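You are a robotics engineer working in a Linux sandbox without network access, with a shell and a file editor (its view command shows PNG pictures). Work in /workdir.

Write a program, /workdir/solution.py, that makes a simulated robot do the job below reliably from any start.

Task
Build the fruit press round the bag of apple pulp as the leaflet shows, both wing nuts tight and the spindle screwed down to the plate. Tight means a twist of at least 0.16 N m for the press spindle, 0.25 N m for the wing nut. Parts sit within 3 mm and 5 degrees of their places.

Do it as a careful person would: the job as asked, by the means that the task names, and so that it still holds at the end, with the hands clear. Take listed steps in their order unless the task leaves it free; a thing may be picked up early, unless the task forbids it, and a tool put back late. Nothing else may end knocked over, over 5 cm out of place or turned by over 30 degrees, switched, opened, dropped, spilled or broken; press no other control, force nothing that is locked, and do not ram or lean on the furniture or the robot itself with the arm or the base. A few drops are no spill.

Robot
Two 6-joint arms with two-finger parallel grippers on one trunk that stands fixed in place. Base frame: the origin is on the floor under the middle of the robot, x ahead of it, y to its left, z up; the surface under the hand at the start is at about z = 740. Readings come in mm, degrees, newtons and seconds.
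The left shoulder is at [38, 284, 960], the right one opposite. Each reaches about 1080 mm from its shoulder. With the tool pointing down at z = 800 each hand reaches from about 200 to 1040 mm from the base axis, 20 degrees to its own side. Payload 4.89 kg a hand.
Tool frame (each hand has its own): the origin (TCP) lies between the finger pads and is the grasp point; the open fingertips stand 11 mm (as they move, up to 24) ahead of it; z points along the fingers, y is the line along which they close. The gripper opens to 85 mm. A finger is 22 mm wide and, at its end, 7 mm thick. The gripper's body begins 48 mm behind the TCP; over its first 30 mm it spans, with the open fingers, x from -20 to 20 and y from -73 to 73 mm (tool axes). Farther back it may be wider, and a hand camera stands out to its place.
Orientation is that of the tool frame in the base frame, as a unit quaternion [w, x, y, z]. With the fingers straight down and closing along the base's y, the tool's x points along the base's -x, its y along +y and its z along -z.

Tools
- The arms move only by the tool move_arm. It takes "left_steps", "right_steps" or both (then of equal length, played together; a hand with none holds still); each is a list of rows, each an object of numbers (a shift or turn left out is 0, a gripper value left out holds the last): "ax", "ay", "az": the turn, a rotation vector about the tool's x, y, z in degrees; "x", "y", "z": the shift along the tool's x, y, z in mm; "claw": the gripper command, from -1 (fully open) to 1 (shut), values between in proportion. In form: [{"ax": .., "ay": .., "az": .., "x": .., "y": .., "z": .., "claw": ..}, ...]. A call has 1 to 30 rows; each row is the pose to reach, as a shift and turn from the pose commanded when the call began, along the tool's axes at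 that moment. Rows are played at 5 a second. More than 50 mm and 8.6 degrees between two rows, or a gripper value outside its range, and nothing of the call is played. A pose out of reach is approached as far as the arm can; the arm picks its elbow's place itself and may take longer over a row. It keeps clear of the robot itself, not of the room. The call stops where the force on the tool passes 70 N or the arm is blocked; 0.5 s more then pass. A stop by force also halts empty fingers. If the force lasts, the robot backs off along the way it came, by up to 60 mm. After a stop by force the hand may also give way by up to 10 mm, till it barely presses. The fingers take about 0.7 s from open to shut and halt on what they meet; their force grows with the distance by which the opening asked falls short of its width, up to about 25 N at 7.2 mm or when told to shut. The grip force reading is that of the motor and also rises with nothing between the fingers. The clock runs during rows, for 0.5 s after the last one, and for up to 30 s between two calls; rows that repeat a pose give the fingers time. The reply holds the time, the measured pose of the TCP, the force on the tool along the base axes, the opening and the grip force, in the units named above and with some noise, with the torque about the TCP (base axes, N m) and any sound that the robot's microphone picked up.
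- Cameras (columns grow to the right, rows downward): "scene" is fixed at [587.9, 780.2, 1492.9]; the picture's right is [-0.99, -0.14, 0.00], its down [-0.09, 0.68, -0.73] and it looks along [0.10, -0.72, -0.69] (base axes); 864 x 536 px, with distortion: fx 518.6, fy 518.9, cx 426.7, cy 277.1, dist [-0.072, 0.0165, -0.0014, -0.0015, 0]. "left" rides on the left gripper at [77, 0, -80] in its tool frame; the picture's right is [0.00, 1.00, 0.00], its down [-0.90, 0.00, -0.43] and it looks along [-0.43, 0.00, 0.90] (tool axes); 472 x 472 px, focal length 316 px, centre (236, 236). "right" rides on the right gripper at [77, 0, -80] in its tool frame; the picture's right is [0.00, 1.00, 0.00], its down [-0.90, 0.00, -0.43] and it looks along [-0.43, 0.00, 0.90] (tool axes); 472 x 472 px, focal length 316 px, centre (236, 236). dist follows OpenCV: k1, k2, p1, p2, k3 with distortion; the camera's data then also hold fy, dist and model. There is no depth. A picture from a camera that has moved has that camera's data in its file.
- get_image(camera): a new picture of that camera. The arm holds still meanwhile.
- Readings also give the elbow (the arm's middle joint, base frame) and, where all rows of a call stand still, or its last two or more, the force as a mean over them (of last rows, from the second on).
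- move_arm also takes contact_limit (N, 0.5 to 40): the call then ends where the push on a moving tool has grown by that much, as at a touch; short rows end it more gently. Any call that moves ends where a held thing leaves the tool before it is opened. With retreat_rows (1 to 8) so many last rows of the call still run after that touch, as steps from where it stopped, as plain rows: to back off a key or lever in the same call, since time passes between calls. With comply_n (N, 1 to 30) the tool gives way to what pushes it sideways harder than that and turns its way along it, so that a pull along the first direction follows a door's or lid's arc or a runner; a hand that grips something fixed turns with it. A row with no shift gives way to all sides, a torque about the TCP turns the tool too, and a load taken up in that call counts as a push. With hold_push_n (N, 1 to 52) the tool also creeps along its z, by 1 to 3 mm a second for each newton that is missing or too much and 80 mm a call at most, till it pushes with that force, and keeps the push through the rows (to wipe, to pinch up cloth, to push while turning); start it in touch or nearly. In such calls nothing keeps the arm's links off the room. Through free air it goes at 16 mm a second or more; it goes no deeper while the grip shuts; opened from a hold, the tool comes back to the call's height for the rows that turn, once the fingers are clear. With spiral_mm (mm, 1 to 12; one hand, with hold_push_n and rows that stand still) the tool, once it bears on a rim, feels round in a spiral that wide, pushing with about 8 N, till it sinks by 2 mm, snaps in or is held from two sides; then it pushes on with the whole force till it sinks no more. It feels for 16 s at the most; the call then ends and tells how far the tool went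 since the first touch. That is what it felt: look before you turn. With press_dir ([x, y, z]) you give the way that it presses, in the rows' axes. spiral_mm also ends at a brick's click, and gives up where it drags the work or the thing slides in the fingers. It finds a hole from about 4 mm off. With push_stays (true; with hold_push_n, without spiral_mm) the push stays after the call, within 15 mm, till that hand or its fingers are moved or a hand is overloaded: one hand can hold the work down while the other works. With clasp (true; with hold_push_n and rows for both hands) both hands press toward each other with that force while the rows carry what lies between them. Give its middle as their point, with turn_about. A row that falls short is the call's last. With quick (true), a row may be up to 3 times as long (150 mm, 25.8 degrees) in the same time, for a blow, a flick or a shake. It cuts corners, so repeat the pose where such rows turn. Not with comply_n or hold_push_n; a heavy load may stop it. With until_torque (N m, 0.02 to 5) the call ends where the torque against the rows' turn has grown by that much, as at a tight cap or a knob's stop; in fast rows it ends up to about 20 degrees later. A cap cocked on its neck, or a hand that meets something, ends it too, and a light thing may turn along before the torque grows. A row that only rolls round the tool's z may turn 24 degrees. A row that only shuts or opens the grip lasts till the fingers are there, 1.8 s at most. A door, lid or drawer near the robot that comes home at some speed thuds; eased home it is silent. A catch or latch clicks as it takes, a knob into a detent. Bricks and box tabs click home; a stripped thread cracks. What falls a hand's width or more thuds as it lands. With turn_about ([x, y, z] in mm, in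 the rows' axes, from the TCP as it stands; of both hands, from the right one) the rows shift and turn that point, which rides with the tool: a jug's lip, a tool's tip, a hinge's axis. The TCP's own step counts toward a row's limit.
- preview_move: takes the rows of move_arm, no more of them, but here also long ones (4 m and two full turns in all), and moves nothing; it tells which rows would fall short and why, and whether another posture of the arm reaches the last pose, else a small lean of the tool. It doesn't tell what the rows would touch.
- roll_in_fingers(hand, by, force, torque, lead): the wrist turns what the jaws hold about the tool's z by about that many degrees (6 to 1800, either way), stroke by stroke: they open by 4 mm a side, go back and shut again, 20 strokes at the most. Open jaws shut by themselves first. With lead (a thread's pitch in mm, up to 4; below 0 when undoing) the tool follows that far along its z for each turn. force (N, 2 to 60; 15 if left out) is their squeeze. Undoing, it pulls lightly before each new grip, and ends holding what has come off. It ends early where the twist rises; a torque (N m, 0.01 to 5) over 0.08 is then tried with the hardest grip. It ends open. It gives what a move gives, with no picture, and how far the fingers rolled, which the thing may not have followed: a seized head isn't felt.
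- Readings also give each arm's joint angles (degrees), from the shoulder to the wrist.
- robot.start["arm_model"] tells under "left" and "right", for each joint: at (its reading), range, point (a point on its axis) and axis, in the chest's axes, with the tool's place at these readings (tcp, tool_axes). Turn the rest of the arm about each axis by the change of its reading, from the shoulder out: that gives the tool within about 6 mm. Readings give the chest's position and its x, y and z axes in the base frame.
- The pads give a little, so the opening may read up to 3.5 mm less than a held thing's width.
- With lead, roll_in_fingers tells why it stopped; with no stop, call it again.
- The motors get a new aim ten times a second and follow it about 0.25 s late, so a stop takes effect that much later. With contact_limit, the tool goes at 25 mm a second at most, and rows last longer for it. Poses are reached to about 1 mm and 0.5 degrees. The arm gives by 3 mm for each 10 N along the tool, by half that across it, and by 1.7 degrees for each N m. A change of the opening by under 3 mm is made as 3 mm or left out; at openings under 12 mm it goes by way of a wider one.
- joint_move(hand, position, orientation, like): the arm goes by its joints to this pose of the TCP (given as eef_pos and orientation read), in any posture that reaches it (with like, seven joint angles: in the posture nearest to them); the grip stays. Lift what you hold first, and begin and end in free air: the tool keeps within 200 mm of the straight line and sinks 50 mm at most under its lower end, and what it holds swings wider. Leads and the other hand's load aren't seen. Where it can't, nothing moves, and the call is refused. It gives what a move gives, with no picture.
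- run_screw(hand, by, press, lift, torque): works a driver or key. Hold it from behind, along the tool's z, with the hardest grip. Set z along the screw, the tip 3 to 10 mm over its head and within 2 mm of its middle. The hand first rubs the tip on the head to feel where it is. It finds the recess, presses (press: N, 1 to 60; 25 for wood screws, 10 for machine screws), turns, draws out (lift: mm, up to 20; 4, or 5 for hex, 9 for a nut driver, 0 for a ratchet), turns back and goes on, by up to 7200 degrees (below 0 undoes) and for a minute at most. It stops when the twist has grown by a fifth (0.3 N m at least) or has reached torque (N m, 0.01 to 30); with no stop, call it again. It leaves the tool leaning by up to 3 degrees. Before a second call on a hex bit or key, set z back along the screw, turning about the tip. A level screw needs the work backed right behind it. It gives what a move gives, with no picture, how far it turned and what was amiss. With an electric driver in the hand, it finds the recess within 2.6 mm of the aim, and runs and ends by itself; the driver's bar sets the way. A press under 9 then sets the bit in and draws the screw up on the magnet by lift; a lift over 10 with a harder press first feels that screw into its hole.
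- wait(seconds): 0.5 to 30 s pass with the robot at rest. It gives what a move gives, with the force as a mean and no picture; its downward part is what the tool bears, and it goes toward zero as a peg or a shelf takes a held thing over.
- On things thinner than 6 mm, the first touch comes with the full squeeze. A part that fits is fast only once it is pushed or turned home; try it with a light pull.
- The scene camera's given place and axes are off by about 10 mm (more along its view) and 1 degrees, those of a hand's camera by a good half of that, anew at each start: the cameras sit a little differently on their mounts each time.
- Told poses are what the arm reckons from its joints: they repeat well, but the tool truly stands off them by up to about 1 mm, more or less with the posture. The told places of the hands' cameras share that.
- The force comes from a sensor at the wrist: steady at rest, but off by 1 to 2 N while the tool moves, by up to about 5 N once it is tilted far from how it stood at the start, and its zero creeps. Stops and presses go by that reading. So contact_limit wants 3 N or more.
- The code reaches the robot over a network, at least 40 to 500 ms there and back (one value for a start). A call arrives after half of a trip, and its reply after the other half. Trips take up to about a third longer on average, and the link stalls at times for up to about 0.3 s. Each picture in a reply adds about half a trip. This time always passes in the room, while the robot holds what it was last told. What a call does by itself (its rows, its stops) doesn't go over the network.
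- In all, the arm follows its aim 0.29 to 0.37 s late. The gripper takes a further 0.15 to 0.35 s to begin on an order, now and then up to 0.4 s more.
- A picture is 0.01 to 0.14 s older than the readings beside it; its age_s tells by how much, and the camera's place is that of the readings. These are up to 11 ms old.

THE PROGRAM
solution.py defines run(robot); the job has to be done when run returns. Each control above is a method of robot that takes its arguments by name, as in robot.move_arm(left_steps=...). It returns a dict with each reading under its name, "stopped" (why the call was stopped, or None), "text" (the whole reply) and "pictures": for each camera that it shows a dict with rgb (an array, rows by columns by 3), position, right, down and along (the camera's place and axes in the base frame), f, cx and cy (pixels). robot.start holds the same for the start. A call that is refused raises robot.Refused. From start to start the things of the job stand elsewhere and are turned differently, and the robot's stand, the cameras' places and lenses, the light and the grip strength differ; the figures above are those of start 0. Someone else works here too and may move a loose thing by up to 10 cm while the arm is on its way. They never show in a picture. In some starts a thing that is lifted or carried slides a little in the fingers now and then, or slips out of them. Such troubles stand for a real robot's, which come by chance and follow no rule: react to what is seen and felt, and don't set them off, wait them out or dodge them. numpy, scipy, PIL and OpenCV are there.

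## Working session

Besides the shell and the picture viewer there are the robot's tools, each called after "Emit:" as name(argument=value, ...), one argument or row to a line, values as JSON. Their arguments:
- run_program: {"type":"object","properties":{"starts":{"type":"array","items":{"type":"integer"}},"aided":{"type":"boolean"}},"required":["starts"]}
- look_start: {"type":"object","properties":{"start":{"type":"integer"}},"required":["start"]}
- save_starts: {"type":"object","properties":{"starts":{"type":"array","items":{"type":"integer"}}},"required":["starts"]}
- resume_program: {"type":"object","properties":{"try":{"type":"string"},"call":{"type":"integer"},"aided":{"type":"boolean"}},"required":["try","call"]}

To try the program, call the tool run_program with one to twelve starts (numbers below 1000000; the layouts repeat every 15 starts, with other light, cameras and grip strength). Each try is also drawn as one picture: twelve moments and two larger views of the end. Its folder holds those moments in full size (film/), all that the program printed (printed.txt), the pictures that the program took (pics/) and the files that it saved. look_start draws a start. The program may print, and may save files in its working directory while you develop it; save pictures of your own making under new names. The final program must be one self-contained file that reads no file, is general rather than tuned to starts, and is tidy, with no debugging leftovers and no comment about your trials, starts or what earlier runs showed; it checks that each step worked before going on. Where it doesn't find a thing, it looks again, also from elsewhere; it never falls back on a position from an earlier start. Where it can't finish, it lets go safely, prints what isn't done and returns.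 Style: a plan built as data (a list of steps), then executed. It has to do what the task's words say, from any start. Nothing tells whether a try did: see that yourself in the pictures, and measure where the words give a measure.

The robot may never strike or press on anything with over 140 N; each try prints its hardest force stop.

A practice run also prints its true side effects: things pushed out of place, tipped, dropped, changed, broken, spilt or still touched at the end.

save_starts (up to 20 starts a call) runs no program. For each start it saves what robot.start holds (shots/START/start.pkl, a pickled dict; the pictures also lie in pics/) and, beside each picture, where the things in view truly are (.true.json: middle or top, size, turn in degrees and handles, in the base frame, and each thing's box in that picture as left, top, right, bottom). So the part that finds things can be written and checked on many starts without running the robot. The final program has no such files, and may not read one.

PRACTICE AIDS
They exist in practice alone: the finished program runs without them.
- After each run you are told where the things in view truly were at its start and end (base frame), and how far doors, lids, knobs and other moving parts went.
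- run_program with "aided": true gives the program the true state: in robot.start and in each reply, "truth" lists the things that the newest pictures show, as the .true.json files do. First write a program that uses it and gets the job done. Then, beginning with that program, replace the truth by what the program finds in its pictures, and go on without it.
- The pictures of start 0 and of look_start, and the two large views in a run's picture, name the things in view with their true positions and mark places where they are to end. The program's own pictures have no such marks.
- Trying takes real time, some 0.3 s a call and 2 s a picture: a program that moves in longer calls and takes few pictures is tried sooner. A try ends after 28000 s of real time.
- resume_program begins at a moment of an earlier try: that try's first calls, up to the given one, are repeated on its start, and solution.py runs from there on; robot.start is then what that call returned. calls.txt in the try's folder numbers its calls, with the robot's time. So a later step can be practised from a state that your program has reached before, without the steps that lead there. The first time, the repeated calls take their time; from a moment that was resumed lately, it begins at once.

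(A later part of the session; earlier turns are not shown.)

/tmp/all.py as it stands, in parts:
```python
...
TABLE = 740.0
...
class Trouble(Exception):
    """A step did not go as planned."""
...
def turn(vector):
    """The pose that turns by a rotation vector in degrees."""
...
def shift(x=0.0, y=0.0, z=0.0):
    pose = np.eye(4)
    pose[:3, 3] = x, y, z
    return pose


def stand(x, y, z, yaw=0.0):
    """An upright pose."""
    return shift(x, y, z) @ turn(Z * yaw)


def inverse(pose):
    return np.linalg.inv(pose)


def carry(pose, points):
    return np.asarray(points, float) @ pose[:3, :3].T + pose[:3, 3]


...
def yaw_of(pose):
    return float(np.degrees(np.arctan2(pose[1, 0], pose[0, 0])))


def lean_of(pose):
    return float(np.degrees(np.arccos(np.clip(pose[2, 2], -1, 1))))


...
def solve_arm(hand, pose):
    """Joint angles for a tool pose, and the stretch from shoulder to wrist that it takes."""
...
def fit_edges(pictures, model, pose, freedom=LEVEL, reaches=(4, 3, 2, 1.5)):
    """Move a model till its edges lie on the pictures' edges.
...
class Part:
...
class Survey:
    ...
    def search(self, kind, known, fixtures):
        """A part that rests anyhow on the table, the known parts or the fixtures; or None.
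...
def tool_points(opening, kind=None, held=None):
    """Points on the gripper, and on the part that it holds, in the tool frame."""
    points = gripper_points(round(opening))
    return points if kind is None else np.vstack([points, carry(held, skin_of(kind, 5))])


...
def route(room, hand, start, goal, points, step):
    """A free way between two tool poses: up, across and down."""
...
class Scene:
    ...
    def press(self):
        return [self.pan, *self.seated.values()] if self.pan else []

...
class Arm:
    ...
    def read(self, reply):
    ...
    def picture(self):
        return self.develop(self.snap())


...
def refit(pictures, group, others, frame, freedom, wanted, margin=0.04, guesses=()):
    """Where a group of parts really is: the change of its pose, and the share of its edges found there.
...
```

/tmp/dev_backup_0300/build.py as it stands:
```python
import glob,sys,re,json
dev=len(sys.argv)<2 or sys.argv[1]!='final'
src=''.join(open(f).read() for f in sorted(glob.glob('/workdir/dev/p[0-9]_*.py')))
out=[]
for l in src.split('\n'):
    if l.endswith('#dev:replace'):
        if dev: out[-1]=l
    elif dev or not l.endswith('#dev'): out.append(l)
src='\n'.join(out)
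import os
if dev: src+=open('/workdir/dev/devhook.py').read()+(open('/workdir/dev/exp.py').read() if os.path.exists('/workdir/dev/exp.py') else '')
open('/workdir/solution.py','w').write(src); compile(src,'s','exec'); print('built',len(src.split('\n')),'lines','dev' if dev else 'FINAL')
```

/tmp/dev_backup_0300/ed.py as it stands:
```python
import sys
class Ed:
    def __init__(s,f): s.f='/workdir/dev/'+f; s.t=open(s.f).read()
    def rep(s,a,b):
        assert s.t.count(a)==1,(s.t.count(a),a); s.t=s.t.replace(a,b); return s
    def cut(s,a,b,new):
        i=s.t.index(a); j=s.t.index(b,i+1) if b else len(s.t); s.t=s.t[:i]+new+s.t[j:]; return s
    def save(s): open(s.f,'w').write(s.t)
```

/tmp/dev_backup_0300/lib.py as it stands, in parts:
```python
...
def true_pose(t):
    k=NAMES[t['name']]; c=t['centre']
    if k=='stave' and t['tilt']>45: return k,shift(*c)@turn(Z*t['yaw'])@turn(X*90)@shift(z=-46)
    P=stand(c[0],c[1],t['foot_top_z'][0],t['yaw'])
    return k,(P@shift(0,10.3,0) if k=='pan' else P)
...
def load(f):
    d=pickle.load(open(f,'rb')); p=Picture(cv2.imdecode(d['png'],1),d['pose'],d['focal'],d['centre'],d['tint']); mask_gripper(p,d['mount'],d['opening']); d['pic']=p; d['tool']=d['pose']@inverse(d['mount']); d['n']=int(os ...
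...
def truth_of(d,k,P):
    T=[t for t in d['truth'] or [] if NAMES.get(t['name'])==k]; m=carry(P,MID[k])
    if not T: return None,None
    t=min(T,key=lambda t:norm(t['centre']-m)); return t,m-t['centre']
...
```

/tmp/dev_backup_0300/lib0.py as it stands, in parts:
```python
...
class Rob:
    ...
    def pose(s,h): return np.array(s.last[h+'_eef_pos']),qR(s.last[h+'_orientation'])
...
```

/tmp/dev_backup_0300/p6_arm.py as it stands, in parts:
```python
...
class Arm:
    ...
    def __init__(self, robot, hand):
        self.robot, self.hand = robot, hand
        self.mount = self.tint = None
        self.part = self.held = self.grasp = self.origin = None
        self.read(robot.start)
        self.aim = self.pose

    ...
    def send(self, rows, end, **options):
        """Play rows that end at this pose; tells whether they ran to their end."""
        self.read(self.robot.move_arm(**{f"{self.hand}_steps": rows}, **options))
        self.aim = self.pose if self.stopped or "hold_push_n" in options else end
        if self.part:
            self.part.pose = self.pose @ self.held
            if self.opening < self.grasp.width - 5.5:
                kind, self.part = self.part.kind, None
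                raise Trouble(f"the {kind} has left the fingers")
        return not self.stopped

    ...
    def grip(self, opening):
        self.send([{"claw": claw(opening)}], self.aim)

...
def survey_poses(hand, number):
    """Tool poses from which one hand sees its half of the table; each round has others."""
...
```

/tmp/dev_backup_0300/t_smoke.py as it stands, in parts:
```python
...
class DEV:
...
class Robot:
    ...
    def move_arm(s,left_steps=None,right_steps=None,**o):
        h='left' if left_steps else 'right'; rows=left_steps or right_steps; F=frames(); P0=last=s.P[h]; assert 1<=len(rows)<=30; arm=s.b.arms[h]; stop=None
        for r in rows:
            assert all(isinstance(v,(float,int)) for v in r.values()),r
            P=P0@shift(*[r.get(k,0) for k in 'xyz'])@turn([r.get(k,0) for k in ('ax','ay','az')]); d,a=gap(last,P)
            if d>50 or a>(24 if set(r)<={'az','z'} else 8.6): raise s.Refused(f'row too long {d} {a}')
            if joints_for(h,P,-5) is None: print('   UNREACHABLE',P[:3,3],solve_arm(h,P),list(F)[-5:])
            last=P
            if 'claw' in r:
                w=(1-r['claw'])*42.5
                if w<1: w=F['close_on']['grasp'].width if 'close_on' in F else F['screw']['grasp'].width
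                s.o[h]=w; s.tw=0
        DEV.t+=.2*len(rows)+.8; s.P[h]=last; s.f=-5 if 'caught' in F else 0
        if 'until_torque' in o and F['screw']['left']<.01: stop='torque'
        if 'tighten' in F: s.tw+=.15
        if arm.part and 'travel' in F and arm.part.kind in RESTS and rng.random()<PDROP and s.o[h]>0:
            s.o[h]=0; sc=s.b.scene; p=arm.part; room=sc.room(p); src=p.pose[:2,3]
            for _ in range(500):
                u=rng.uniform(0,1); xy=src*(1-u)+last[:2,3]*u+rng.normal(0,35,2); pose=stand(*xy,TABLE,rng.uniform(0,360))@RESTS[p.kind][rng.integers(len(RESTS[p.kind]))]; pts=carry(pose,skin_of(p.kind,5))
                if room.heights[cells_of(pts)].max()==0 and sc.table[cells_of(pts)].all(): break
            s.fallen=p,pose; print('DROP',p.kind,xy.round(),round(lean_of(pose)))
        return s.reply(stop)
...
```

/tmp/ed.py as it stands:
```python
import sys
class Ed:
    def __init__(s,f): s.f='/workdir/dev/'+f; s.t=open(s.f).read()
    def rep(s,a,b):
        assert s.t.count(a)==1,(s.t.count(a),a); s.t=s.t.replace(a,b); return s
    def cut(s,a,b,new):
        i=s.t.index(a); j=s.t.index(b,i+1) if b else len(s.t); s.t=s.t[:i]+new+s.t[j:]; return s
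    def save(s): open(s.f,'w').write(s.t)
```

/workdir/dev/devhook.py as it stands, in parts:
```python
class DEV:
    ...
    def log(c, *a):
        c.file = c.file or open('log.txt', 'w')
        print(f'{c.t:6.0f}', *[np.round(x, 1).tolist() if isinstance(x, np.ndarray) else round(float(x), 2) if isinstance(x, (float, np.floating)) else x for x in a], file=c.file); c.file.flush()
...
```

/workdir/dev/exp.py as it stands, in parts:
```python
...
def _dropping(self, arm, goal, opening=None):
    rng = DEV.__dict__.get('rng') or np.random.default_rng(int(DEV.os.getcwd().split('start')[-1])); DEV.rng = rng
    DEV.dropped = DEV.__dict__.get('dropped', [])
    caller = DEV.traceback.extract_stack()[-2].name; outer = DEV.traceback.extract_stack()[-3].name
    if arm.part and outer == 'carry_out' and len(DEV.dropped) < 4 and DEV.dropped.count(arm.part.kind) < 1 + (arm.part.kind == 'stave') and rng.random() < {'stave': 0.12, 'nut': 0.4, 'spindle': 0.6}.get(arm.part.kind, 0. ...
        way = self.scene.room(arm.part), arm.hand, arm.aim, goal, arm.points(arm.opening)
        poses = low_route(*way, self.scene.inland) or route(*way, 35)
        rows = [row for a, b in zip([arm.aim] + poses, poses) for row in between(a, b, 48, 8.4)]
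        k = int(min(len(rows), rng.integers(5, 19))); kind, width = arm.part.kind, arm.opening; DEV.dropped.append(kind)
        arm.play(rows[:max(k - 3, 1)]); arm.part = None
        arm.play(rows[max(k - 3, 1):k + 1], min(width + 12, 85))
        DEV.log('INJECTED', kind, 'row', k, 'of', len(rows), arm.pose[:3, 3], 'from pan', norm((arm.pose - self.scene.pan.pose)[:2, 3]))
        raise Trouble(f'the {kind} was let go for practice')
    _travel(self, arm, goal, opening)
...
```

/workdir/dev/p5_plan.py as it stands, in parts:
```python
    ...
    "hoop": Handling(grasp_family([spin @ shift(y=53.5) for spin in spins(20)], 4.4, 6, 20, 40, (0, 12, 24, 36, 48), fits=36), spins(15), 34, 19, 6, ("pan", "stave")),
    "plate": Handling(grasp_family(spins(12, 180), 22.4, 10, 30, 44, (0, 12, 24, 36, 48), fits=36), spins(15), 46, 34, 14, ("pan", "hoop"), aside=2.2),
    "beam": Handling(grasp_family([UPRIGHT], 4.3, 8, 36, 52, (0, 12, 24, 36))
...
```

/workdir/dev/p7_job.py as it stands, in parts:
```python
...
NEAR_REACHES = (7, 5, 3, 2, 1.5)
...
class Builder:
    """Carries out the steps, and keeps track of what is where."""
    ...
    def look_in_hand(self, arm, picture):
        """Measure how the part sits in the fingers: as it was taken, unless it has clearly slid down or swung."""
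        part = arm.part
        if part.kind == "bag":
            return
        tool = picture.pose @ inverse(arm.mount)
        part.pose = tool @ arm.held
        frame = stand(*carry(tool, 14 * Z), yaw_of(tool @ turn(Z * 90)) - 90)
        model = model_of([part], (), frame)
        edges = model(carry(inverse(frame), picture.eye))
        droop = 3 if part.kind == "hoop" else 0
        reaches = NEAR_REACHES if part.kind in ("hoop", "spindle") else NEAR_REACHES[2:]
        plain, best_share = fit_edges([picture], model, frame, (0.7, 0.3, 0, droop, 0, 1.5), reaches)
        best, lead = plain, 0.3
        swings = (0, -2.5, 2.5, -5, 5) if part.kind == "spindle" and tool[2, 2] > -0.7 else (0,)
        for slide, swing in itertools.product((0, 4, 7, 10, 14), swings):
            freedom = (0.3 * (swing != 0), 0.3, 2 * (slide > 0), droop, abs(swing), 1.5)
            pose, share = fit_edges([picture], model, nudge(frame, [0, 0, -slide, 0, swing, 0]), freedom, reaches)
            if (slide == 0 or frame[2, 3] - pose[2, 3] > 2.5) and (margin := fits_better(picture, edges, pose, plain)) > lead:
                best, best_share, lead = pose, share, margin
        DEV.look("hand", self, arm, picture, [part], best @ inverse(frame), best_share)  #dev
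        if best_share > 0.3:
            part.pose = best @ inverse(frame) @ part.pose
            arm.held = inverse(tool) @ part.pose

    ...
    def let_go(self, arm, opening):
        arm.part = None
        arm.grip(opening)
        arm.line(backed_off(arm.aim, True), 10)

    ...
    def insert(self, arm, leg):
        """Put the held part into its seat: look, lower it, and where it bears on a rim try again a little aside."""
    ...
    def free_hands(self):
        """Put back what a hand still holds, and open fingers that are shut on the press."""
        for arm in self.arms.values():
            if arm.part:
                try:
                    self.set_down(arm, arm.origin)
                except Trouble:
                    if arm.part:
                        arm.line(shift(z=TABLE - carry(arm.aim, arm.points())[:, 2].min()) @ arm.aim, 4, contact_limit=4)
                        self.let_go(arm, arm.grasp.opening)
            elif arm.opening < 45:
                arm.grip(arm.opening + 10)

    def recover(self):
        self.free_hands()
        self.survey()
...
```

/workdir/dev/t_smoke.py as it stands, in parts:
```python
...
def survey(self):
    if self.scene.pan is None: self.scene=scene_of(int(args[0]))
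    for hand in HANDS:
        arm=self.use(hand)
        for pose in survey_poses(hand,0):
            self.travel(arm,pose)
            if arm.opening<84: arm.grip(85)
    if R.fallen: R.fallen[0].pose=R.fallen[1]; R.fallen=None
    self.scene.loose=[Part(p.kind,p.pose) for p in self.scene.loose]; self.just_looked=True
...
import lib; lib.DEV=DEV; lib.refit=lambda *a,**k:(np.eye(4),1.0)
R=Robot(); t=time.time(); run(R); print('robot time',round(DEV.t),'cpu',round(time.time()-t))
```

```bash
cd /workdir/dev && python - <<'E'
from ed import Ed
e=Ed('p7_job.py')
e.rep('''        if part.kind == "bag":
            return
        tool = picture.pose''','''        tool = picture.pose''')
e.rep('''        reaches = NEAR_REACHES if part.kind in ("hoop", "spindle") else NEAR_REACHES[2:]
        plain, best_share = fit_edges([picture], model, frame, (0.7, 0.3, 0, droop, 0, 1.5), reaches)
''','''        reaches = NEAR_REACHES if part.kind in ("bag", "hoop", "spindle") else NEAR_REACHES[2:]
        plain, best_share = fit_edges([picture], model, frame, (0.7, 0.3, 0.5 * (part.kind == "bag"), droop, 0, 1.5), reaches)
''')
e.save()
E
cat > /tmp/h4.py <<'E'
import sys,re,types; sys.path.insert(0,'/workdir/dev'); from lib import *
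import lib
lib.DEV=types.SimpleNamespace(look=lambda *a:None)
rows=[]
for d in sorted(glob.glob('/workdir/runs/02[67]_*')):
    L=open(d+'/log.txt').read().split('\n')
    idx=[i for i,l in enumerate(L) if re.search(r'#\d+ part bag',l) and 'accept?' in L[i+1]]
    if not idx: continue
    i=idx[0]; ns=[int(re.search(r'#(\d+)',l).group(1)) for l in L[i-8:i] if re.search(r'#\d+ press pan',l)][-2:]; r=[]
    Ds=[load(f'{d}/looks/{n:03d}_press.pkl') for n in ns]
    for slide in (0,4,8):
        held=None
        for D in Ds:
            parts=[Part(*q) for q in D['parts']]; g=[p for p in parts if p.kind=='bag'][0]; t,_=truth_of(D,'bag',g.pose); R=turn(Z*t['yaw'])[:3,:3]
            if held is None: held=inverse(D['tool'])@shift(z=slide)@g.pose
            arm=types.SimpleNamespace(part=g,mount=D['mount'],held=held); z0=g.pose[2,3]
            Builder.look_in_hand(None,arm,D['pic']); held=arm.held
        tp=[true_pose(t)[1] for t in D['truth'] if t['name']=='press pan'][0]; ep=(D['change']@parts[0].pose-tp)[:3,3]@R
        e=(carry(g.pose,33*Z)-t['centre'])@R-ep; r+=[*e[:2],g.pose[2,3]-z0]
    rows.append(r); print(d[-11:],np.round(r,1))
print(np.sqrt((np.array(rows)**2).mean(0)))
E
python /tmp/h4.py
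```

```text
026_start13 [-0.6 -0.6 -2.6 -0.6 -0.6 -2.5 -0.6 -0.5 -2.5]
026_start14 [-0.1  0.7 -3.6 -0.1  0.7 -3.6 -0.1  0.7 -3.6]
026_start16 [ 0.3  0.3 -0.7  0.4  0.2 -1.   0.7  0.4 -2.1]
026_start17 [ 0.4  0.2 -4.7  0.4  0.2 -4.6  0.4  0.2 -4.7]
026_start19 [ 0.6  0.2 -6.3  0.5  0.1 -1.9  0.5  0.1 -1.9]
026_start20 [-0.1 -0.4 -2.6 -0.1 -0.3 -2.5 -0.1 -0.4 -2.5]
026_start21 [-0.8  0.9 -0.4 -0.6  0.9 -1.6 -0.7  1.  -1.2]
026_start23 [ 0.2  0.1 -0.6  0.3  0.2 -0.9  0.3  0.2 -0.9]Traceback (most recent call last):
  File "/tmp/h4.py", line 14, in <module>
    parts=[Part(*q) for q in D['parts']]; g=[p for p in parts if p.kind=='bag'][0]; t,_=truth_of(D,'bag',g.pose); R=turn(Z*t['yaw'])[:3,:3]
                                                                                                                           ~^^^^^^^
TypeError: 'NoneType' object is not subscriptable
```

```bash
cd /workdir/dev && sed -i "s/r+=\[\*e\[:2\],g.pose\[2,3\]-z0\]/r+=[*e[:2],e[2]+ep[2]]/; s/^    for slide in (0,4,8):/    if any(truth_of(D,'bag',np.eye(4))[0] is None for D in Ds): continue\n    for slide in (0,4,8):/" /tmp/h4.py && python /tmp/h4.py
```

```text
026_start13 [-0.6 -0.6 -0.4 -0.6 -0.6 -0.3 -0.6 -0.5 -0.4]
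026_start14 [-0.1  0.7 -3.4 -0.1  0.7 -3.4 -0.1  0.7 -3.4]
026_start16 [ 0.3  0.3  0.6  0.4  0.2  0.3  0.7  0.4 -0.9]
026_start17 [0.4 0.2 0.1 0.4 0.2 0.2 0.4 0.2 0.1]
026_start19 [ 0.6  0.2 -3.9  0.5  0.1  0.5  0.5  0.1  0.5]
026_start20 [-0.1 -0.4  0.5 -0.1 -0.3  0.5 -0.1 -0.4  0.5]
026_start21 [-0.8  0.9  0.2 -0.6  0.9 -1.  -0.7  1.  -0.6]
026_start23 [0.2 0.1 0.8 0.3 0.2 0.5 0.3 0.2 0.5]
026_start25 [ 0.1 -0.5  0.7 -0.3 -0.7  5.3 -0.9 -0.6 -2. ]
026_start26 [ 0.6 -0.   0.7  0.8  0.1 -0.1  0.8  0.1 -0.1]
026_start27 [-0.6  0.6 -2.3  0.1  0.6 -0.  -0.4  0.4 -1.8]
027_start28 [ 0.4  0.6 -0.1  0.5  0.6 -0.8  0.5  0.6 -0.7]
027_start31 [ 0.7  0.1  2.6 -1.2 -0.   6.8 -1.2 -0.  10.8]
027_start33 [ 0.4  0.5 -0.3  0.2  0.5 -0.5  0.3  0.5 -0.4]
027_start34 [-1.   0.7 -0.1 -1.   0.6  0.7 -1.1  0.8  8.3]
027_start35 [ 0.3 -0.5 -0.7  0.5 -0.5 -1.9  0.5 -0.5 -1.9]
027_start38 [ 0.1 -0.6 -0.6  0.1 -0.8 -1.2  0.1 -0.8 -1.1]
027_start39 [ 0.6  0.7 -0.2  0.7  0.6 -1.1  0.7  0.6 -1.1]
[0.51 0.52 1.54 0.56 0.53 2.29 0.63 0.53 3.43]
```

```bash
cd /workdir && cat > /tmp/h5.py <<'E'
import sys,re; sys.path.insert(0,'/workdir/dev'); from lib import *
rows=[]
for d in sorted(glob.glob('/workdir/runs/02[467]_*')):
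    L=open(d+'/log.txt').read().split('\n')
    idx=[i for i,l in enumerate(L) if re.search(r'#\d+ part plate',l) and 'accept?' in L[i+1]]
    if not idx: continue
    i=idx[0]; ns=[int(re.search(r'#(\d+)',l).group(1)) for l in L[i-9:i] if re.search(r'#\d+ press pan',l)][-2:]; r=[]
    if not all(os.path.exists(f'{d}/looks/{n:03d}_press.pkl') for n in ns): continue
    Ds=[load(f'{d}/looks/{n:03d}_press.pkl') for n in ns]
    for guides in (('pan','hoop'),('pan',)):
        pan=None
        for D in Ds:
            parts=[Part(*q) for q in D['parts']]; press=[p for p in parts if p.kind in('pan','stave','hoop','bag')]
            if pan is not None:
                ch=pan@inverse(parts[0].pose)
                for p in press: p.pose=ch@p.pose
            group=[p for p in press if p.kind in guides]
            ch,sh=refit([D['pic']],group,parts,parts[0].pose@shift(z=100),(3,3,.7,0,0,0),.6,.15); f=ch@parts[0].pose; pan=stand(*f[:2,3],TABLE,yaw_of(f))
        g=[p for p in parts if p.kind=='plate'][0]; t,e=truth_of(D,'plate',g.pose)
        tp=[true_pose(t)[1] for t in D['truth'] if t['name']=='press pan'][0]
        r+=[*(e-(pan-tp)[:3,3])[:2],sh]
    rows.append(r); print(d[-11:],np.round(r,2))
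print(np.sqrt((np.array(rows)**2).mean(0)))
E
python /tmp/h5.py
```

```text
/024_start0 [-0.07 -0.58  0.68  0.43 -0.42  0.61]
024_start13 [-0.13 -0.86  0.68 -1.18  0.13  0.83]
024_start16 [-0.01  0.33  0.56 -0.06  0.26  0.59]
024_start18 [ 0.31 -1.43  0.5   0.44 -1.53  0.62]
024_start19 [ 0.45 -0.32  0.65  0.96 -0.15  0.74]
/024_start2 [-0.53  0.51  0.62 -0.66 -0.29  0.76]
024_start21 [-0.19  0.21  0.7  -0.9   0.67  0.69]
024_start22 [2.19 2.6  0.64 1.1  0.67 0.73]
024_start23 [-0.03 -0.45  0.66  0.01 -0.15  0.76]
024_start27 [ 0.29 -0.06  0.7   0.09 -0.16  0.78]
/024_start5 [-1.    0.14  0.73 -0.89  0.36  0.78]
/024_start9 [ 0.03  0.64  0.71 -0.61 -0.14  0.74]
026_start13 [ 0.07 -0.62  0.66 -0.45  0.1   0.81]
026_start14 [-1.89 -0.73  0.61 -2.01 -0.38  0.79]
026_start16 [-0.27  0.04  0.58 -0.23 -0.46  0.54]
026_start17 [-0.68  0.19  0.9  -0.38 -0.02  0.9 ]
026_start19 [ 0.52 -0.19  0.6   1.37 -1.78  0.61]
026_start20 [-1.02  0.15  0.72 -1.03 -0.07  0.77]
026_start21 [-0.19  0.71  0.64 -1.   -0.2   0.81]
026_start23 [-0.08 -0.57  0.68 -0.22 -0.09  0.75]
026_start24 [0.89 0.05 0.69 0.49 0.54 0.67]
026_start25 [-0.29  0.41  0.67 -0.48 -0.03  0.79]
026_start26 [-0.24  0.31  0.62 -0.67 -0.76  0.53]
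026_start27 [0.76 0.38 0.63 0.17 0.22 0.74]
027_start30 [-1.17  0.88  0.67 -0.8  -0.07  0.69]
027_start31 [0.36 0.03 0.76 0.09 0.08 0.77]
027_start33 [-0.3   0.55  0.48  0.1  -0.01  0.67]
027_start34 [0.52 0.55 0.6  0.   0.09 0.73]
027_start35 [1.26 0.85 0.61 0.83 0.02 0.69]
027_start38 [ 0.46  0.78  0.64 -0.06 -0.43  0.82]
027_start39 [0.47 0.72 0.69 0.14 0.51 0.78]
[0.75 0.73 0.66 0.74 0.53 0.73]
```

```bash
cd /workdir/dev && python - <<'E'
from ed import Ed
Ed('p3_parts.py').rep('46, 34, 14, ("pan", "hoop"), aside=2.2)','46, 34, 14, ("pan",), aside=2.2)').save()
Ed('exp.py').rep("len(DEV.dropped) < 4 and","(len(DEV.dropped) < 3 or arm.part.kind == 'spindle') and").rep("{'stave': 0.12, 'nut': 0.4, 'spindle': 0.6}.get(arm.part.kind, 0.35)","{'stave': 0.03, 'nut': 0.35, 'spindle': 0.9, 'bag': 0.45}.get(arm.part.kind, 0.25)").rep("rng.integers(5, 19)","rng.integers(5, 27)").save()
E
export OMP_NUM_THREADS=1; printf '%s\n' "1 0.15 1" "4 0.15 2" "7 0.15 3" "10 0.15 4" "12 0.15 5" "14 0.15 6" | xargs -P2 -L1 sh -c 'python t_smoke.py $0 $1 $2 > /tmp/s$0.txt 2>&1'; for i in 1 4 7 10 12 14; do echo "== $i"; grep -vE "LEG|PULL|^    " /tmp/s$i.txt | cut -c1-120; done; cd ..; python dev/build.py && python /tmp/undef.py | tail -5
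```

```text
== 1
DROP stave [786. 164.] 90
Trouble at 'put stave 2 in its socket': the stave has left the fingers
DROP stave [838. 181.] 90
Trouble at 'put stave 3 in its socket': the stave has left the fingers
DROP stave [678. 189.] 90
Trouble at 'put stave 5 in its socket': the stave has left the fingers
Trouble at 'put stave 7 in its socket': no stave is to be had
Trouble at 'put stave 7 in its socket': no stave is to be had
DROP spindle [ 878. -247.] 87
Trouble at 'put the spindle in the beam': the spindle has left the fingers
Trouble at 'put the spindle in the beam': there is no free way for the arm
Trouble at 'put the spindle in the beam': there is no free way for the arm
Trouble at 'put the spindle in the beam': there is no free way for the arm
Trouble at 'put the spindle in the beam': there is no free way for the arm
Trouble at 'put the spindle in the beam': there is no free way for the arm
Trouble at 'put the spindle in the beam': there is no free way for the arm
Not done: put the spindle in the beam; tighten the spindle in the beam; check the finished press
Not done from: put the spindle in the beam
robot time 1506 cpu 46
== 4
DROP stave [695.  24.] 90
Trouble at 'put stave 2 in its socket': the stave has left the fingers
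The press is built.
The press is built.
robot time 1225 cpu 43
== 7
DROP stave [738.  20.] 90
Trouble at 'bring the pan within reach': the stave has left the fingers
DROP stave [644.  99.] 90
Trouble at 'put stave 1 in its socket': the stave has left the fingers
DROP stave [650.  45.] 90
Trouble at 'put stave 8 in its socket': the stave has left the fingers
DROP stave [669.  83.] 90
Trouble at 'put stave 8 in its socket': the stave has left the fingers
The press is built.
The press is built.
robot time 1605 cpu 82
== 10
DROP stave [899. 338.] 90
Trouble at 'put stave 1 in its socket': the stave has left the fingers
DROP stave [901. 322.] 90
Trouble at 'put stave 8 in its socket': the stave has left the fingers
The press is built.
The press is built.
robot time 1389 cpu 43
== 12
DROP stave [697. 155.] 90
Trouble at 'put stave 3 in its socket': the stave has left the fingers
DROP stave [618. 224.] 90
Trouble at 'put stave 3 in its socket': the stave has left the fingers
DROP stave [914.  75.] 90
Trouble at 'put stave 6 in its socket': the stave has left the fingers
Trouble at 'put stave 8 in its socket': no stave is to be had
Trouble at 'put stave 8 in its socket': no stave is to be had
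DROP stave [791. 271.] 90
Trouble at 'put stave 8 in its socket': the stave has left the fingers
DROP stave [812. 293.] 90
Trouble at 'put stave 8 in its socket': the stave has left the fingers
DROP nut [712.  -2.] 98
Trouble at 'put wing nut 1 on its post': the nut has left the fingers
Trouble at 'put wing nut 2 on its post': no nut is to be had
Trouble at 'put wing nut 2 on its post': no nut is to be had
The press is built.
The press is built.
robot time 2112 cpu 73
== 14
DROP stave [684.  99.] 90
Trouble at 'put stave 7 in its socket': the stave has left the fingers
DROP stave [713. 246.] 90
Trouble at 'put stave 7 in its socket': the stave has left the fingers
DROP spindle [925. -86.] 87
Trouble at 'put the spindle in the beam': the spindle has left the fingers
Trouble at 'put the spindle in the beam': there is no free way for the arm
Trouble at 'put the spindle in the beam': there is no free way for the arm
Trouble at 'put the spindle in the beam': there is no free way for the arm
Trouble at 'put the spindle in the beam': there is no free way for the arm
Trouble at 'put the spindle in the beam': there is no free way for the arm
Trouble at 'put the spindle in the beam': there is no free way for the arm
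Not done: put the spindle in the beam; tighten the spindle in the beam; check the finished press
Not done from: put the spindle in the beam
robot time 1147 cpu 51
built 2147 lines dev
unused local ahead way_to_pull 1360
unused local axis caught 1793
unused local N true_of 2084
unused local caller _dropping 2132
unused globals {'STUD_TOP', 'BRIGHT', 'run'}Traceback (most recent call last):
  File "<stdin>", line 2, in <module>
  File "/workdir/dev/ed.py", line 5, in rep
    assert s.t.count(a)==1,(s.t.count(a),a); s.t=s.t.replace(a,b); return s
           ^^^^^^^^^^^^^^^
AssertionError: (0, '46, 34, 14, ("pan", "hoop"), aside=2.2)')
```

```bash
cd /workdir/dev && python - <<'E'
from ed import Ed
Ed('p5_plan.py').rep('46, 34, 14, ("pan", "hoop"), aside=2.2)','46, 34, 14, ("pan",), aside=2.2)').save()
Ed('exp.py').rep("len(DEV.dropped) < 4 and","(len(DEV.dropped) < 3 or arm.part.kind == 'spindle') and").rep("{'stave': 0.12, 'nut': 0.4, 'spindle': 0.6}.get(arm.part.kind, 0.35)","{'stave': 0.03, 'nut': 0.35, 'spindle': 0.9, 'bag': 0.45}.get(arm.part.kind, 0.25)").rep("rng.integers(5, 19)","rng.integers(5, 27)").save()
E
grep -A9 "DROP spindle" /tmp/s1.txt /tmp/s14.txt | cut -c1-170; sed -n '/^def joints_for/,/^def socket/p;/^def solve_arm/,/^def joints_for/p' p1_base.py | head -70; grep -n "MAX_\|ARM_FOOT =" p1_base.py | head
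```

```text
/tmp/s1.txt:DROP spindle [ 878. -247.] 87
/tmp/s1.txt-Trouble at 'put the spindle in the beam': the spindle has left the fingers
/tmp/s1.txt-    send < play < move < travel < insert < carry_out < fit
/tmp/s1.txt-Trouble at 'put the spindle in the beam': there is no free way for the arm
/tmp/s1.txt-    route < travel < survey < recover
/tmp/s1.txt-Trouble at 'put the spindle in the beam': there is no free way for the arm
/tmp/s1.txt-    route < travel < survey < recover
/tmp/s1.txt-Trouble at 'put the spindle in the beam': there is no free way for the arm
/tmp/s1.txt-    route < travel < survey < recover
/tmp/s1.txt-Trouble at 'put the spindle in the beam': there is no free way for the arm
--
/tmp/s14.txt:DROP spindle [925. -86.] 87
/tmp/s14.txt-Trouble at 'put the spindle in the beam': the spindle has left the fingers
/tmp/s14.txt-    send < play < move < travel < insert < carry_out < fit
/tmp/s14.txt-Trouble at 'put the spindle in the beam': there is no free way for the arm
/tmp/s14.txt-    route < travel < survey < recover
/tmp/s14.txt-Trouble at 'put the spindle in the beam': there is no free way for the arm
/tmp/s14.txt-    route < travel < survey < recover
/tmp/s14.txt-Trouble at 'put the spindle in the beam': there is no free way for the arm
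/tmp/s14.txt-    route < travel < survey < recover
/tmp/s14.txt-Trouble at 'put the spindle in the beam': there is no free way for the arm
def solve_arm(hand, pose):
    """Joint angles for a tool pose, and the stretch from shoulder to wrist that it takes."""
    pose = MIRROR[hand] @ pose @ MIRROR[hand]
    (xx, _, zx, px), (xy, _, zy, py), (xz, _, zz, pz) = pose[:3].tolist()
    wx, wy, wz = px - TOOL_LENGTH * zx - ARM_FOOT[0], py - TOOL_LENGTH * zy - ARM_FOOT[1], pz - TOOL_LENGTH * zz - ARM_FOOT[2]
    swing = np.arctan2(wy, wx) + np.arcsin(min(1.0, WRIST_SIDE / np.hypot(wx, wy)))
    c, s = np.cos(swing), np.sin(swing)
    z_out, z_side, x_out, x_side = zx * c + zy * s, zy * c - zx * s, xx * c + xy * s, xy * c - xx * s
    pitch = np.arctan2(-z_out, -zz)
    a_out, a_up = np.cos(pitch), -np.sin(pitch)
    out, up = wx * c + wy * s - WRIST_AHEAD * a_out, wz - WRIST_AHEAD * a_up
    stretch = np.hypot(out, up)
    elbow = np.arccos(max(-1.0, min(1.0, (stretch ** 2 - UPPER_ARM ** 2 - FOREARM ** 2) / (2 * UPPER_ARM * FOREARM))))
    shoulder = np.arctan2(out, up) - np.arctan2(FOREARM * np.sin(elbow), UPPER_ARM + FOREARM * np.cos(elbow))
    across = -a_up * z_side * x_out + (a_up * z_out - a_out * zz) * x_side + a_out * z_side * xz
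    roll = np.arctan2(-across, -(x_out * a_out + xz * a_up))
    return np.degrees([-swing, shoulder, elbow, shoulder + elbow - pitch, np.arccos(max(-1.0, min(1.0, -z_side))), roll]), stretch


def joints_for(hand, pose, spare=0.0):
def joints_for(hand, pose, spare=0.0):
    """Joint angles for a tool pose, or None where it is out of reach or has less than `spare` mm or degrees left."""
    joints, stretch = solve_arm(hand, pose)
    fine = 260 < stretch <= MAX_STRETCH - spare and abs(joints[5]) <= MAX_ROLL - spare and abs(joints[4] - 90) < 65 - spare and joints[3] < 260 - spare
    return joints if fine else None


def arm_shape(hand, joints):
    """The tool pose for these joint angles, and the arm's corners from the shoulder to the wrist."""
    swing, shoulder, elbow, wrist, side, roll = np.radians(joints)
    out, left = np.array([np.cos(swing), -np.sin(swing), 0]), np.array([np.sin(swing), np.cos(swing), 0])
    bend = ARM_FOOT + UPPER_ARM * (np.sin(shoulder) * out + np.cos(shoulder) * Z) - 7 * left
    first = bend + FOREARM * (np.sin(shoulder + elbow) * out + np.cos(shoulder + elbow) * Z)
    second = first - (WRIST_SIDE - 7) * left
    pitch = shoulder + elbow - wrist
    ahead, down = np.cos(pitch) * out - np.sin(pitch) * Z, -np.sin(pitch) * out - np.cos(pitch) * Z
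    third = second + WRIST_AHEAD * ahead
    z = np.sin(side) * down - np.cos(side) * left
    x = -np.cos(roll) * ahead - np.sin(roll) * (np.sin(side) * left + np.cos(side) * down)
    pose = np.eye(4)
    pose[:3] = np.stack([x, np.cross(z, x), z, third + TOOL_LENGTH * z], 1)
    return MIRROR[hand] @ pose @ MIRROR[hand], carry(MIRROR[hand], [bend, first, second, third])
105:ARM_FOOT = np.array([60.0, 420.0, 960.0])
107:MAX_STRETCH = 809.0
108:MAX_ROLL = 168.0
134:    fine = 260 < stretch <= MAX_STRETCH - spare and abs(joints[5]) <= MAX_ROLL - spare and abs(joints[4] - 90) < 65 - spare and joints[3] < 260 - spare
```

```bash
cd /workdir/dev && python - <<'E'
from ed import Ed
e=Ed('p6_arm.py')
e.rep('self.part = self.held = self.grasp = self.origin = None','self.part = self.held = self.grasp = self.origin = self.lost = None')
e.rep('''                kind, self.part = self.part.kind, None
                raise Trouble(f"the {kind} has left the fingers")''','''                self.lost, self.part = self.part, None
                raise Trouble(f"the {self.lost.kind} has left the fingers")''')
e.save()
e=Ed('p7_job.py')
e.rep('''        """Put back what a hand still holds, and open fingers that are shut on the press."""''','''        """Put back what a hand still holds, open fingers that are shut on the press, and forget where a lost part was."""''')
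e.rep('''                arm.grip(arm.opening + 10)
''','''                arm.grip(arm.opening + 10)
            if arm.lost in self.scene.loose:
                self.scene.loose.remove(arm.lost)
''')
e.save()
Ed('exp.py').rep('arm.part = None','arm.lost, arm.part = arm.part, None').save()
Ed('t_smoke.py').rep("if R.fallen: R.fallen[0].pose=R.fallen[1]; R.fallen=None","if R.fallen: self.scene.loose.append(Part(R.fallen[0].kind,R.fallen[1])); R.fallen=None").save()
E
cat > /tmp/r2.py <<'E'
import sys
src=open('/workdir/dev/t_smoke.py').read().replace("R=Robot(); t=time.time()","""
_lr=lib.low_route; N=[0,0]
def lr(room,hand,start,goal,points,inland):
    out=_lr(room,hand,start,goal,points,inland); a=R.b.arms[hand]
    for i,p in enumerate((out or [])[::2]):
        N[0]+=1
        try: route(room,hand,p,survey_poses(hand,0)[0],tool_points(10),45)
        except Trouble: N[1]+=1; print('NOWAY',a.part.kind,hand,2*i,len(out),p[:3,3],solve_arm(hand,p),round(lean_of(p)))
    return out
lib.low_route=lr; DEV.log=staticmethod(lambda *a:None)
R=Robot(); t=time.time()""")+"\nprint(N)"
exec(src)
E
export OMP_NUM_THREADS=1; seq 0 14 | xargs -P2 -I{} sh -c 'python /tmp/r2.py {} > /tmp/o{}.txt 2>&1'; for i in $(seq 0 14); do echo "== $i $(tail -1 /tmp/o$i.txt)"; grep NOWAY /tmp/o$i.txt | head -4 | cut -c1-190; done
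```

```text
== 0 [176, 0]
== 1 [205, 0]
== 2 [205, 0]
== 3 [212, 0]
== 4 [203, 0]
== 5 [195, 0]
== 6 [211, 0]
== 7 [207, 0]
== 8 [207, 0]
== 9 [224, 0]
== 10 [208, 0]
== 11 [209, 0]
== 12 [195, 0]
== 13 [193, 0]
== 14 [194, 0]
```

```bash
cd /workdir/dev && sed -i "s/rng.random()<PDROP and/rng.random()<PDROP*(0.3 if arm.part.kind=='stave' else 2) and/" t_smoke.py && export OMP_NUM_THREADS=1 && for i in $(seq 0 14); do echo "$i 0.2 $((i+20))"; done | timeout 570 xargs -P2 -L1 sh -c 'python t_smoke.py $0 $1 $2 > /tmp/s$0.txt 2>&1'; for i in $(seq 0 14); do echo "== $i $(grep DROP /tmp/s$i.txt | awk '{printf "%s ", $2}') $(tail -2 /tmp/s$i.txt | tr '\n' ' ')"; grep -E "Trouble|UNREACH|Error" /tmp/s$i.txt | grep -v "left the fingers" | sort | uniq -c | cut -c1-140; done
```

```text
== 0 bag bag bag stave nut nut nut spindle spindle spindle  Not done from: put the spindle in the beam robot time 2267 cpu 75 
      1 Trouble at 'put the spindle in the beam': no spindle is to be had
      3 Trouble at 'put the spindle in the beam': there is no place within reach for the pan
== 1 nut nut nut nut nut nut nut  Not done from: put wing nut 2 on its post robot time 1504 cpu 39 
      2 Trouble at 'put wing nut 2 on its post': no nut is to be had
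== 2 bag spindle spindle  Not done from: put the spindle in the beam robot time 1532 cpu 52 
      2 Trouble at 'put the spindle in the beam': no spindle is to be had
      3 Trouble at 'put the spindle in the beam': there is no place within reach for the pan
== 3 nut nut spindle  The press is built. robot time 1453 cpu 47 
== 4 nut stave nut nut  Not done from: put wing nut 2 on its post robot time 1620 cpu 42 
      2 Trouble at 'put stave 8 in its socket': no stave is to be had
      5 Trouble at 'put wing nut 2 on its post': no nut is to be had
== 5 bag nut nut  Not done from: put wing nut 2 on its post robot time 1419 cpu 38 
      7 Trouble at 'put wing nut 2 on its post': no nut is to be had
== 6 nut nut nut nut nut  The press is built. robot time 1678 cpu 31 
      1 Trouble at 'put wing nut 2 on its post': no nut is to be had
== 7 bag bag stave stave nut nut  The press is built. robot time 1939 cpu 69 
      1 Trouble at 'put the bag in the pan': no bag is to be had
== 8 stave nut nut spindle  The press is built. robot time 1578 cpu 37 
      1 Trouble at 'tighten the spindle in the beam': there is no free way for the arm
== 9 stave bag bag nut nut nut nut spindle  The press is built. robot time 1941 cpu 36 
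== 10 bag bag bag bag  Not done from: put the bag in the pan robot time 707 cpu 32 
      3 Trouble at 'put the bag in the pan': no bag is to be had
== 11 stave stave nut nut  Not done from: put wing nut 2 on its post robot time 1576 cpu 28 
      7 Trouble at 'put wing nut 2 on its post': no nut is to be had
== 12 bag bag bag bag bag  Not done from: put the bag in the pan robot time 814 cpu 32 
      2 Trouble at 'put the bag in the pan': no bag is to be had
== 13 nut nut nut nut  The press is built. robot time 1583 cpu 42 
== 14 bag bag bag bag bag stave nut nut nut nut  The press is built. robot time 2420 cpu 45 
      2 Trouble at 'put stave 8 in its socket': no stave is to be had
      1 Trouble at 'put the bag in the pan': no bag is to be had
```

```bash
cd /workdir/dev && for i in 5 11 4 2 0 12; do echo "== $i"; grep -vE "^    [a-z]" /tmp/s$i.txt | grep -B3 -A30 -E "DROP (nut|spindle|bag)" | grep -vE "stave|hoop|plate|beam (l|r)|left the fingers|^--" | tail -12 | cut -c1-120 | uniq -c; done; grep -B4 -A3 "no free way" /tmp/s8.txt; cat t_drop.py
```

```text
== 5
      1   769 LEG nut left tilt 50 w 39 [705. -18. 749.] -> [690. -80. 740.]
      1   799 LEG nut left tilt 0 w 16.5 [690. -80. 740.] -> wing nut 1 on its post
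      7 Trouble at 'put wing nut 2 on its post': no nut is to be had
      1 Not done: put wing nut 2 on its post; tighten wing nut 2 on its post; put the spindle in the beam; tighten the spindle i
      1 Not done from: put wing nut 2 on its post
      1 robot time 1419 cpu 38
== 11
      1   924 LEG nut left tilt 0 w 16.5 [690. -20. 740.] -> wing nut 1 on its post
      1 Trouble at 'put wing nut 2 on its post': no nut is to be had
      1  1186 PULL left [790. 132. 740.] 80.00831430321118 -> [790. 182. 740.] 80.00831430321118 w 26
      6 Trouble at 'put wing nut 2 on its post': no nut is to be had
      1 Not done: put wing nut 2 on its post; tighten wing nut 2 on its post; put the spindle in the beam; tighten the spindle i
      1 Not done from: put wing nut 2 on its post
      1 robot time 1576 cpu 28
== 4
      1 DROP nut [743. -62.] 98
      1  1202 LEG nut left tilt 20 w 39 [743. -72. 749.] -> [675. -40. 749.]
      1 DROP nut [797. -94.] 98
      1  1303 PULL left [761.  84. 740.] 92.07402039246948 -> [701. 114. 740.] 92.07402039246948 w 9
      5 Trouble at 'put wing nut 2 on its post': no nut is to be had
      1 Not done: put wing nut 2 on its post; tighten wing nut 2 on its post; put the spindle in the beam; tighten the spindle i
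      1 Not done from: put wing nut 2 on its post
      1 robot time 1620 cpu 42
== 2
      1 DROP spindle [945. -56.] 87
      1  1106 LEG spindle right tilt 14 w 12.6 [ 959. -102.  745.] -> [678.  19. 745.]
      1  1134 LEG spindle right tilt 27 w 12 [678.  19. 741.] -> the spindle in the beam
      1 DROP spindle [758.  91.] 87
      3 Trouble at 'put the spindle in the beam': there is no place within reach for the pan
      2 Trouble at 'put the spindle in the beam': no spindle is to be had
      1 Not done: put the spindle in the beam; tighten the spindle in the beam; check the finished press
      1 Not done from: put the spindle in the beam
      1 robot time 1532 cpu 52
== 0
      1  1813 LEG spindle right tilt 6 w 12.6 [ 750. -114.  745.] -> [852. 154. 745.]
      1 DROP spindle [833. 137.] 87
      1  1915 LEG spindle left tilt 28 w 12 [785. 145. 745.] -> [786. 172. 745.]
      1  1944 LEG spindle left tilt 20 w 12 [786. 172. 741.] -> the spindle in the beam
      1 DROP spindle [830. -44.] 87
      3 Trouble at 'put the spindle in the beam': there is no place within reach for the pan
      1 Trouble at 'put the spindle in the beam': no spindle is to be had
      1 Not done: put the spindle in the beam; tighten the spindle in the beam; check the finished press
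      1 Not done from: put the spindle in the beam
      1 robot time 2267 cpu 75
== 12
      1 DROP bag [743.  26.] 90
      1   421 LEG bag left tilt 20 w 74 [715.   9. 768.] -> [720.  28. 768.]
      1   457 LEG bag right tilt 45 w 74 [720.  28. 765.] -> [735.  10. 740.]
      1 DROP bag [773. -16.] 90
      1   555 LEG bag right tilt 35 w 74 [750.   9. 768.] -> [735.  10. 740.]
      1 DROP bag [731.  58.] 90
      1   704 PULL left [798. 167. 740.] 36.84313684318729 -> [798. 227. 740.] 36.84313684318729 w 16
      1 Trouble at 'put the bag in the pan': no bag is to be had
      1   791 LEG bag right tilt 20 w 74 [746.  29. 768.] -> [720.  73. 768.]
      1 DROP bag [712.  53.] 90
      1 Not done from: put the bag in the pan
      1 robot time 814 cpu 32
DROP spindle [ 823. -157.] 87
Trouble at 'put the spindle in the beam': the spindle has left the fingers
    send < play < move < travel < insert < carry_out < fit
 1303 LEG spindle right tilt 21 w 12 [ 783. -130.  745.] -> the spindle in the beam
Trouble at 'tighten the spindle in the beam': there is no free way for the arm
    route < travel < screw
The press is built.
The press is built.
import sys; sys.path.insert(0,'/workdir/dev')
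args=sys.argv[1:]; sys.argv=sys.argv[:1]; import lib; real_scene=lib.scene_of; exec(open('/workdir/dev/t_plan.py').read())
def state(run,name):
    for f in sorted(glob.glob(f'/workdir/runs/{run}/state/*')):
        sc,d=real_scene(f)
        if d['name'].startswith(name): return sc,d
rng=np.random.default_rng(1)
CASES={'nut':('put wing nut 2','nut',lying(7.5,10,98)),'spindle':('put the spindle','spindle',lying(8,48.5,87,6)),'edge':('put stave 8','stave',lying(15,46,roll=90)),'flat':('put stave 8','stave',lying(5,46)),'bag':('put the bag','bag',lying(28.5,33))}
for case in args:
  name,kind,rest=CASES[case]; res=[]
  for run in ('024_start0','024_start2','024_start5','024_start9','024_start18','024_start22'):
    for k in range(4):
        sc,d=state(run,name); seat=next(s for s in SEATS if s not in sc.seated); part=next(p for p in sc.loose if p.kind==kind); room=sc.room(part); src=part.pose[:2,3].copy()
        for _ in range(500):
            u=rng.uniform(0,0.85); xy=src*(1-u)+sc.pan.pose[:2,3]*u+rng.normal(0,30,2); part.pose=stand(*xy,TABLE,rng.uniform(0,360))@rest
            pts=carry(part.pose,skin_of(kind,5))
            if room.heights[cells_of(pts)].max()==0 and sc.table[cells_of(pts)].all(): break
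        o=[]; t=time.time(); at={h:parking(h) for h in HANDS}; yaw=yaw_of(part.pose); unc=0
        try:
            for _ in range(5):
                if seat in sc.seated: break
                leg=next_leg(sc,seat)
                if leg: do(sc,leg,at,o); continue
                if unc or norm(middle_of(part)[:2,3]-sc.pan.pose[:2,3])>210: o.append('NONE'); break
                unc=1; goal=handy_place(sc,middle_of(part)[:3,3])
                while (leg:=leg_out_of_the_way(sc,goal)): do(sc,leg,at,o)
                h,g=way_to_pull(sc,goal); o.append(f'PULL{h[0]}w{g.width} {(goal-sc.pan.pose)[:2,3]}'); sc.move_press(goal); part=next(p for p in sc.loose if p.kind==kind)
        except Trouble as e: o.append('FAIL '+str(e))
        print(case,run[9:],xy.round(),f'y{yaw:.0f} d{norm(xy-d["pan"][:2,3]):.0f} {time.time()-t:.0f}s',*o,flush=True)
```

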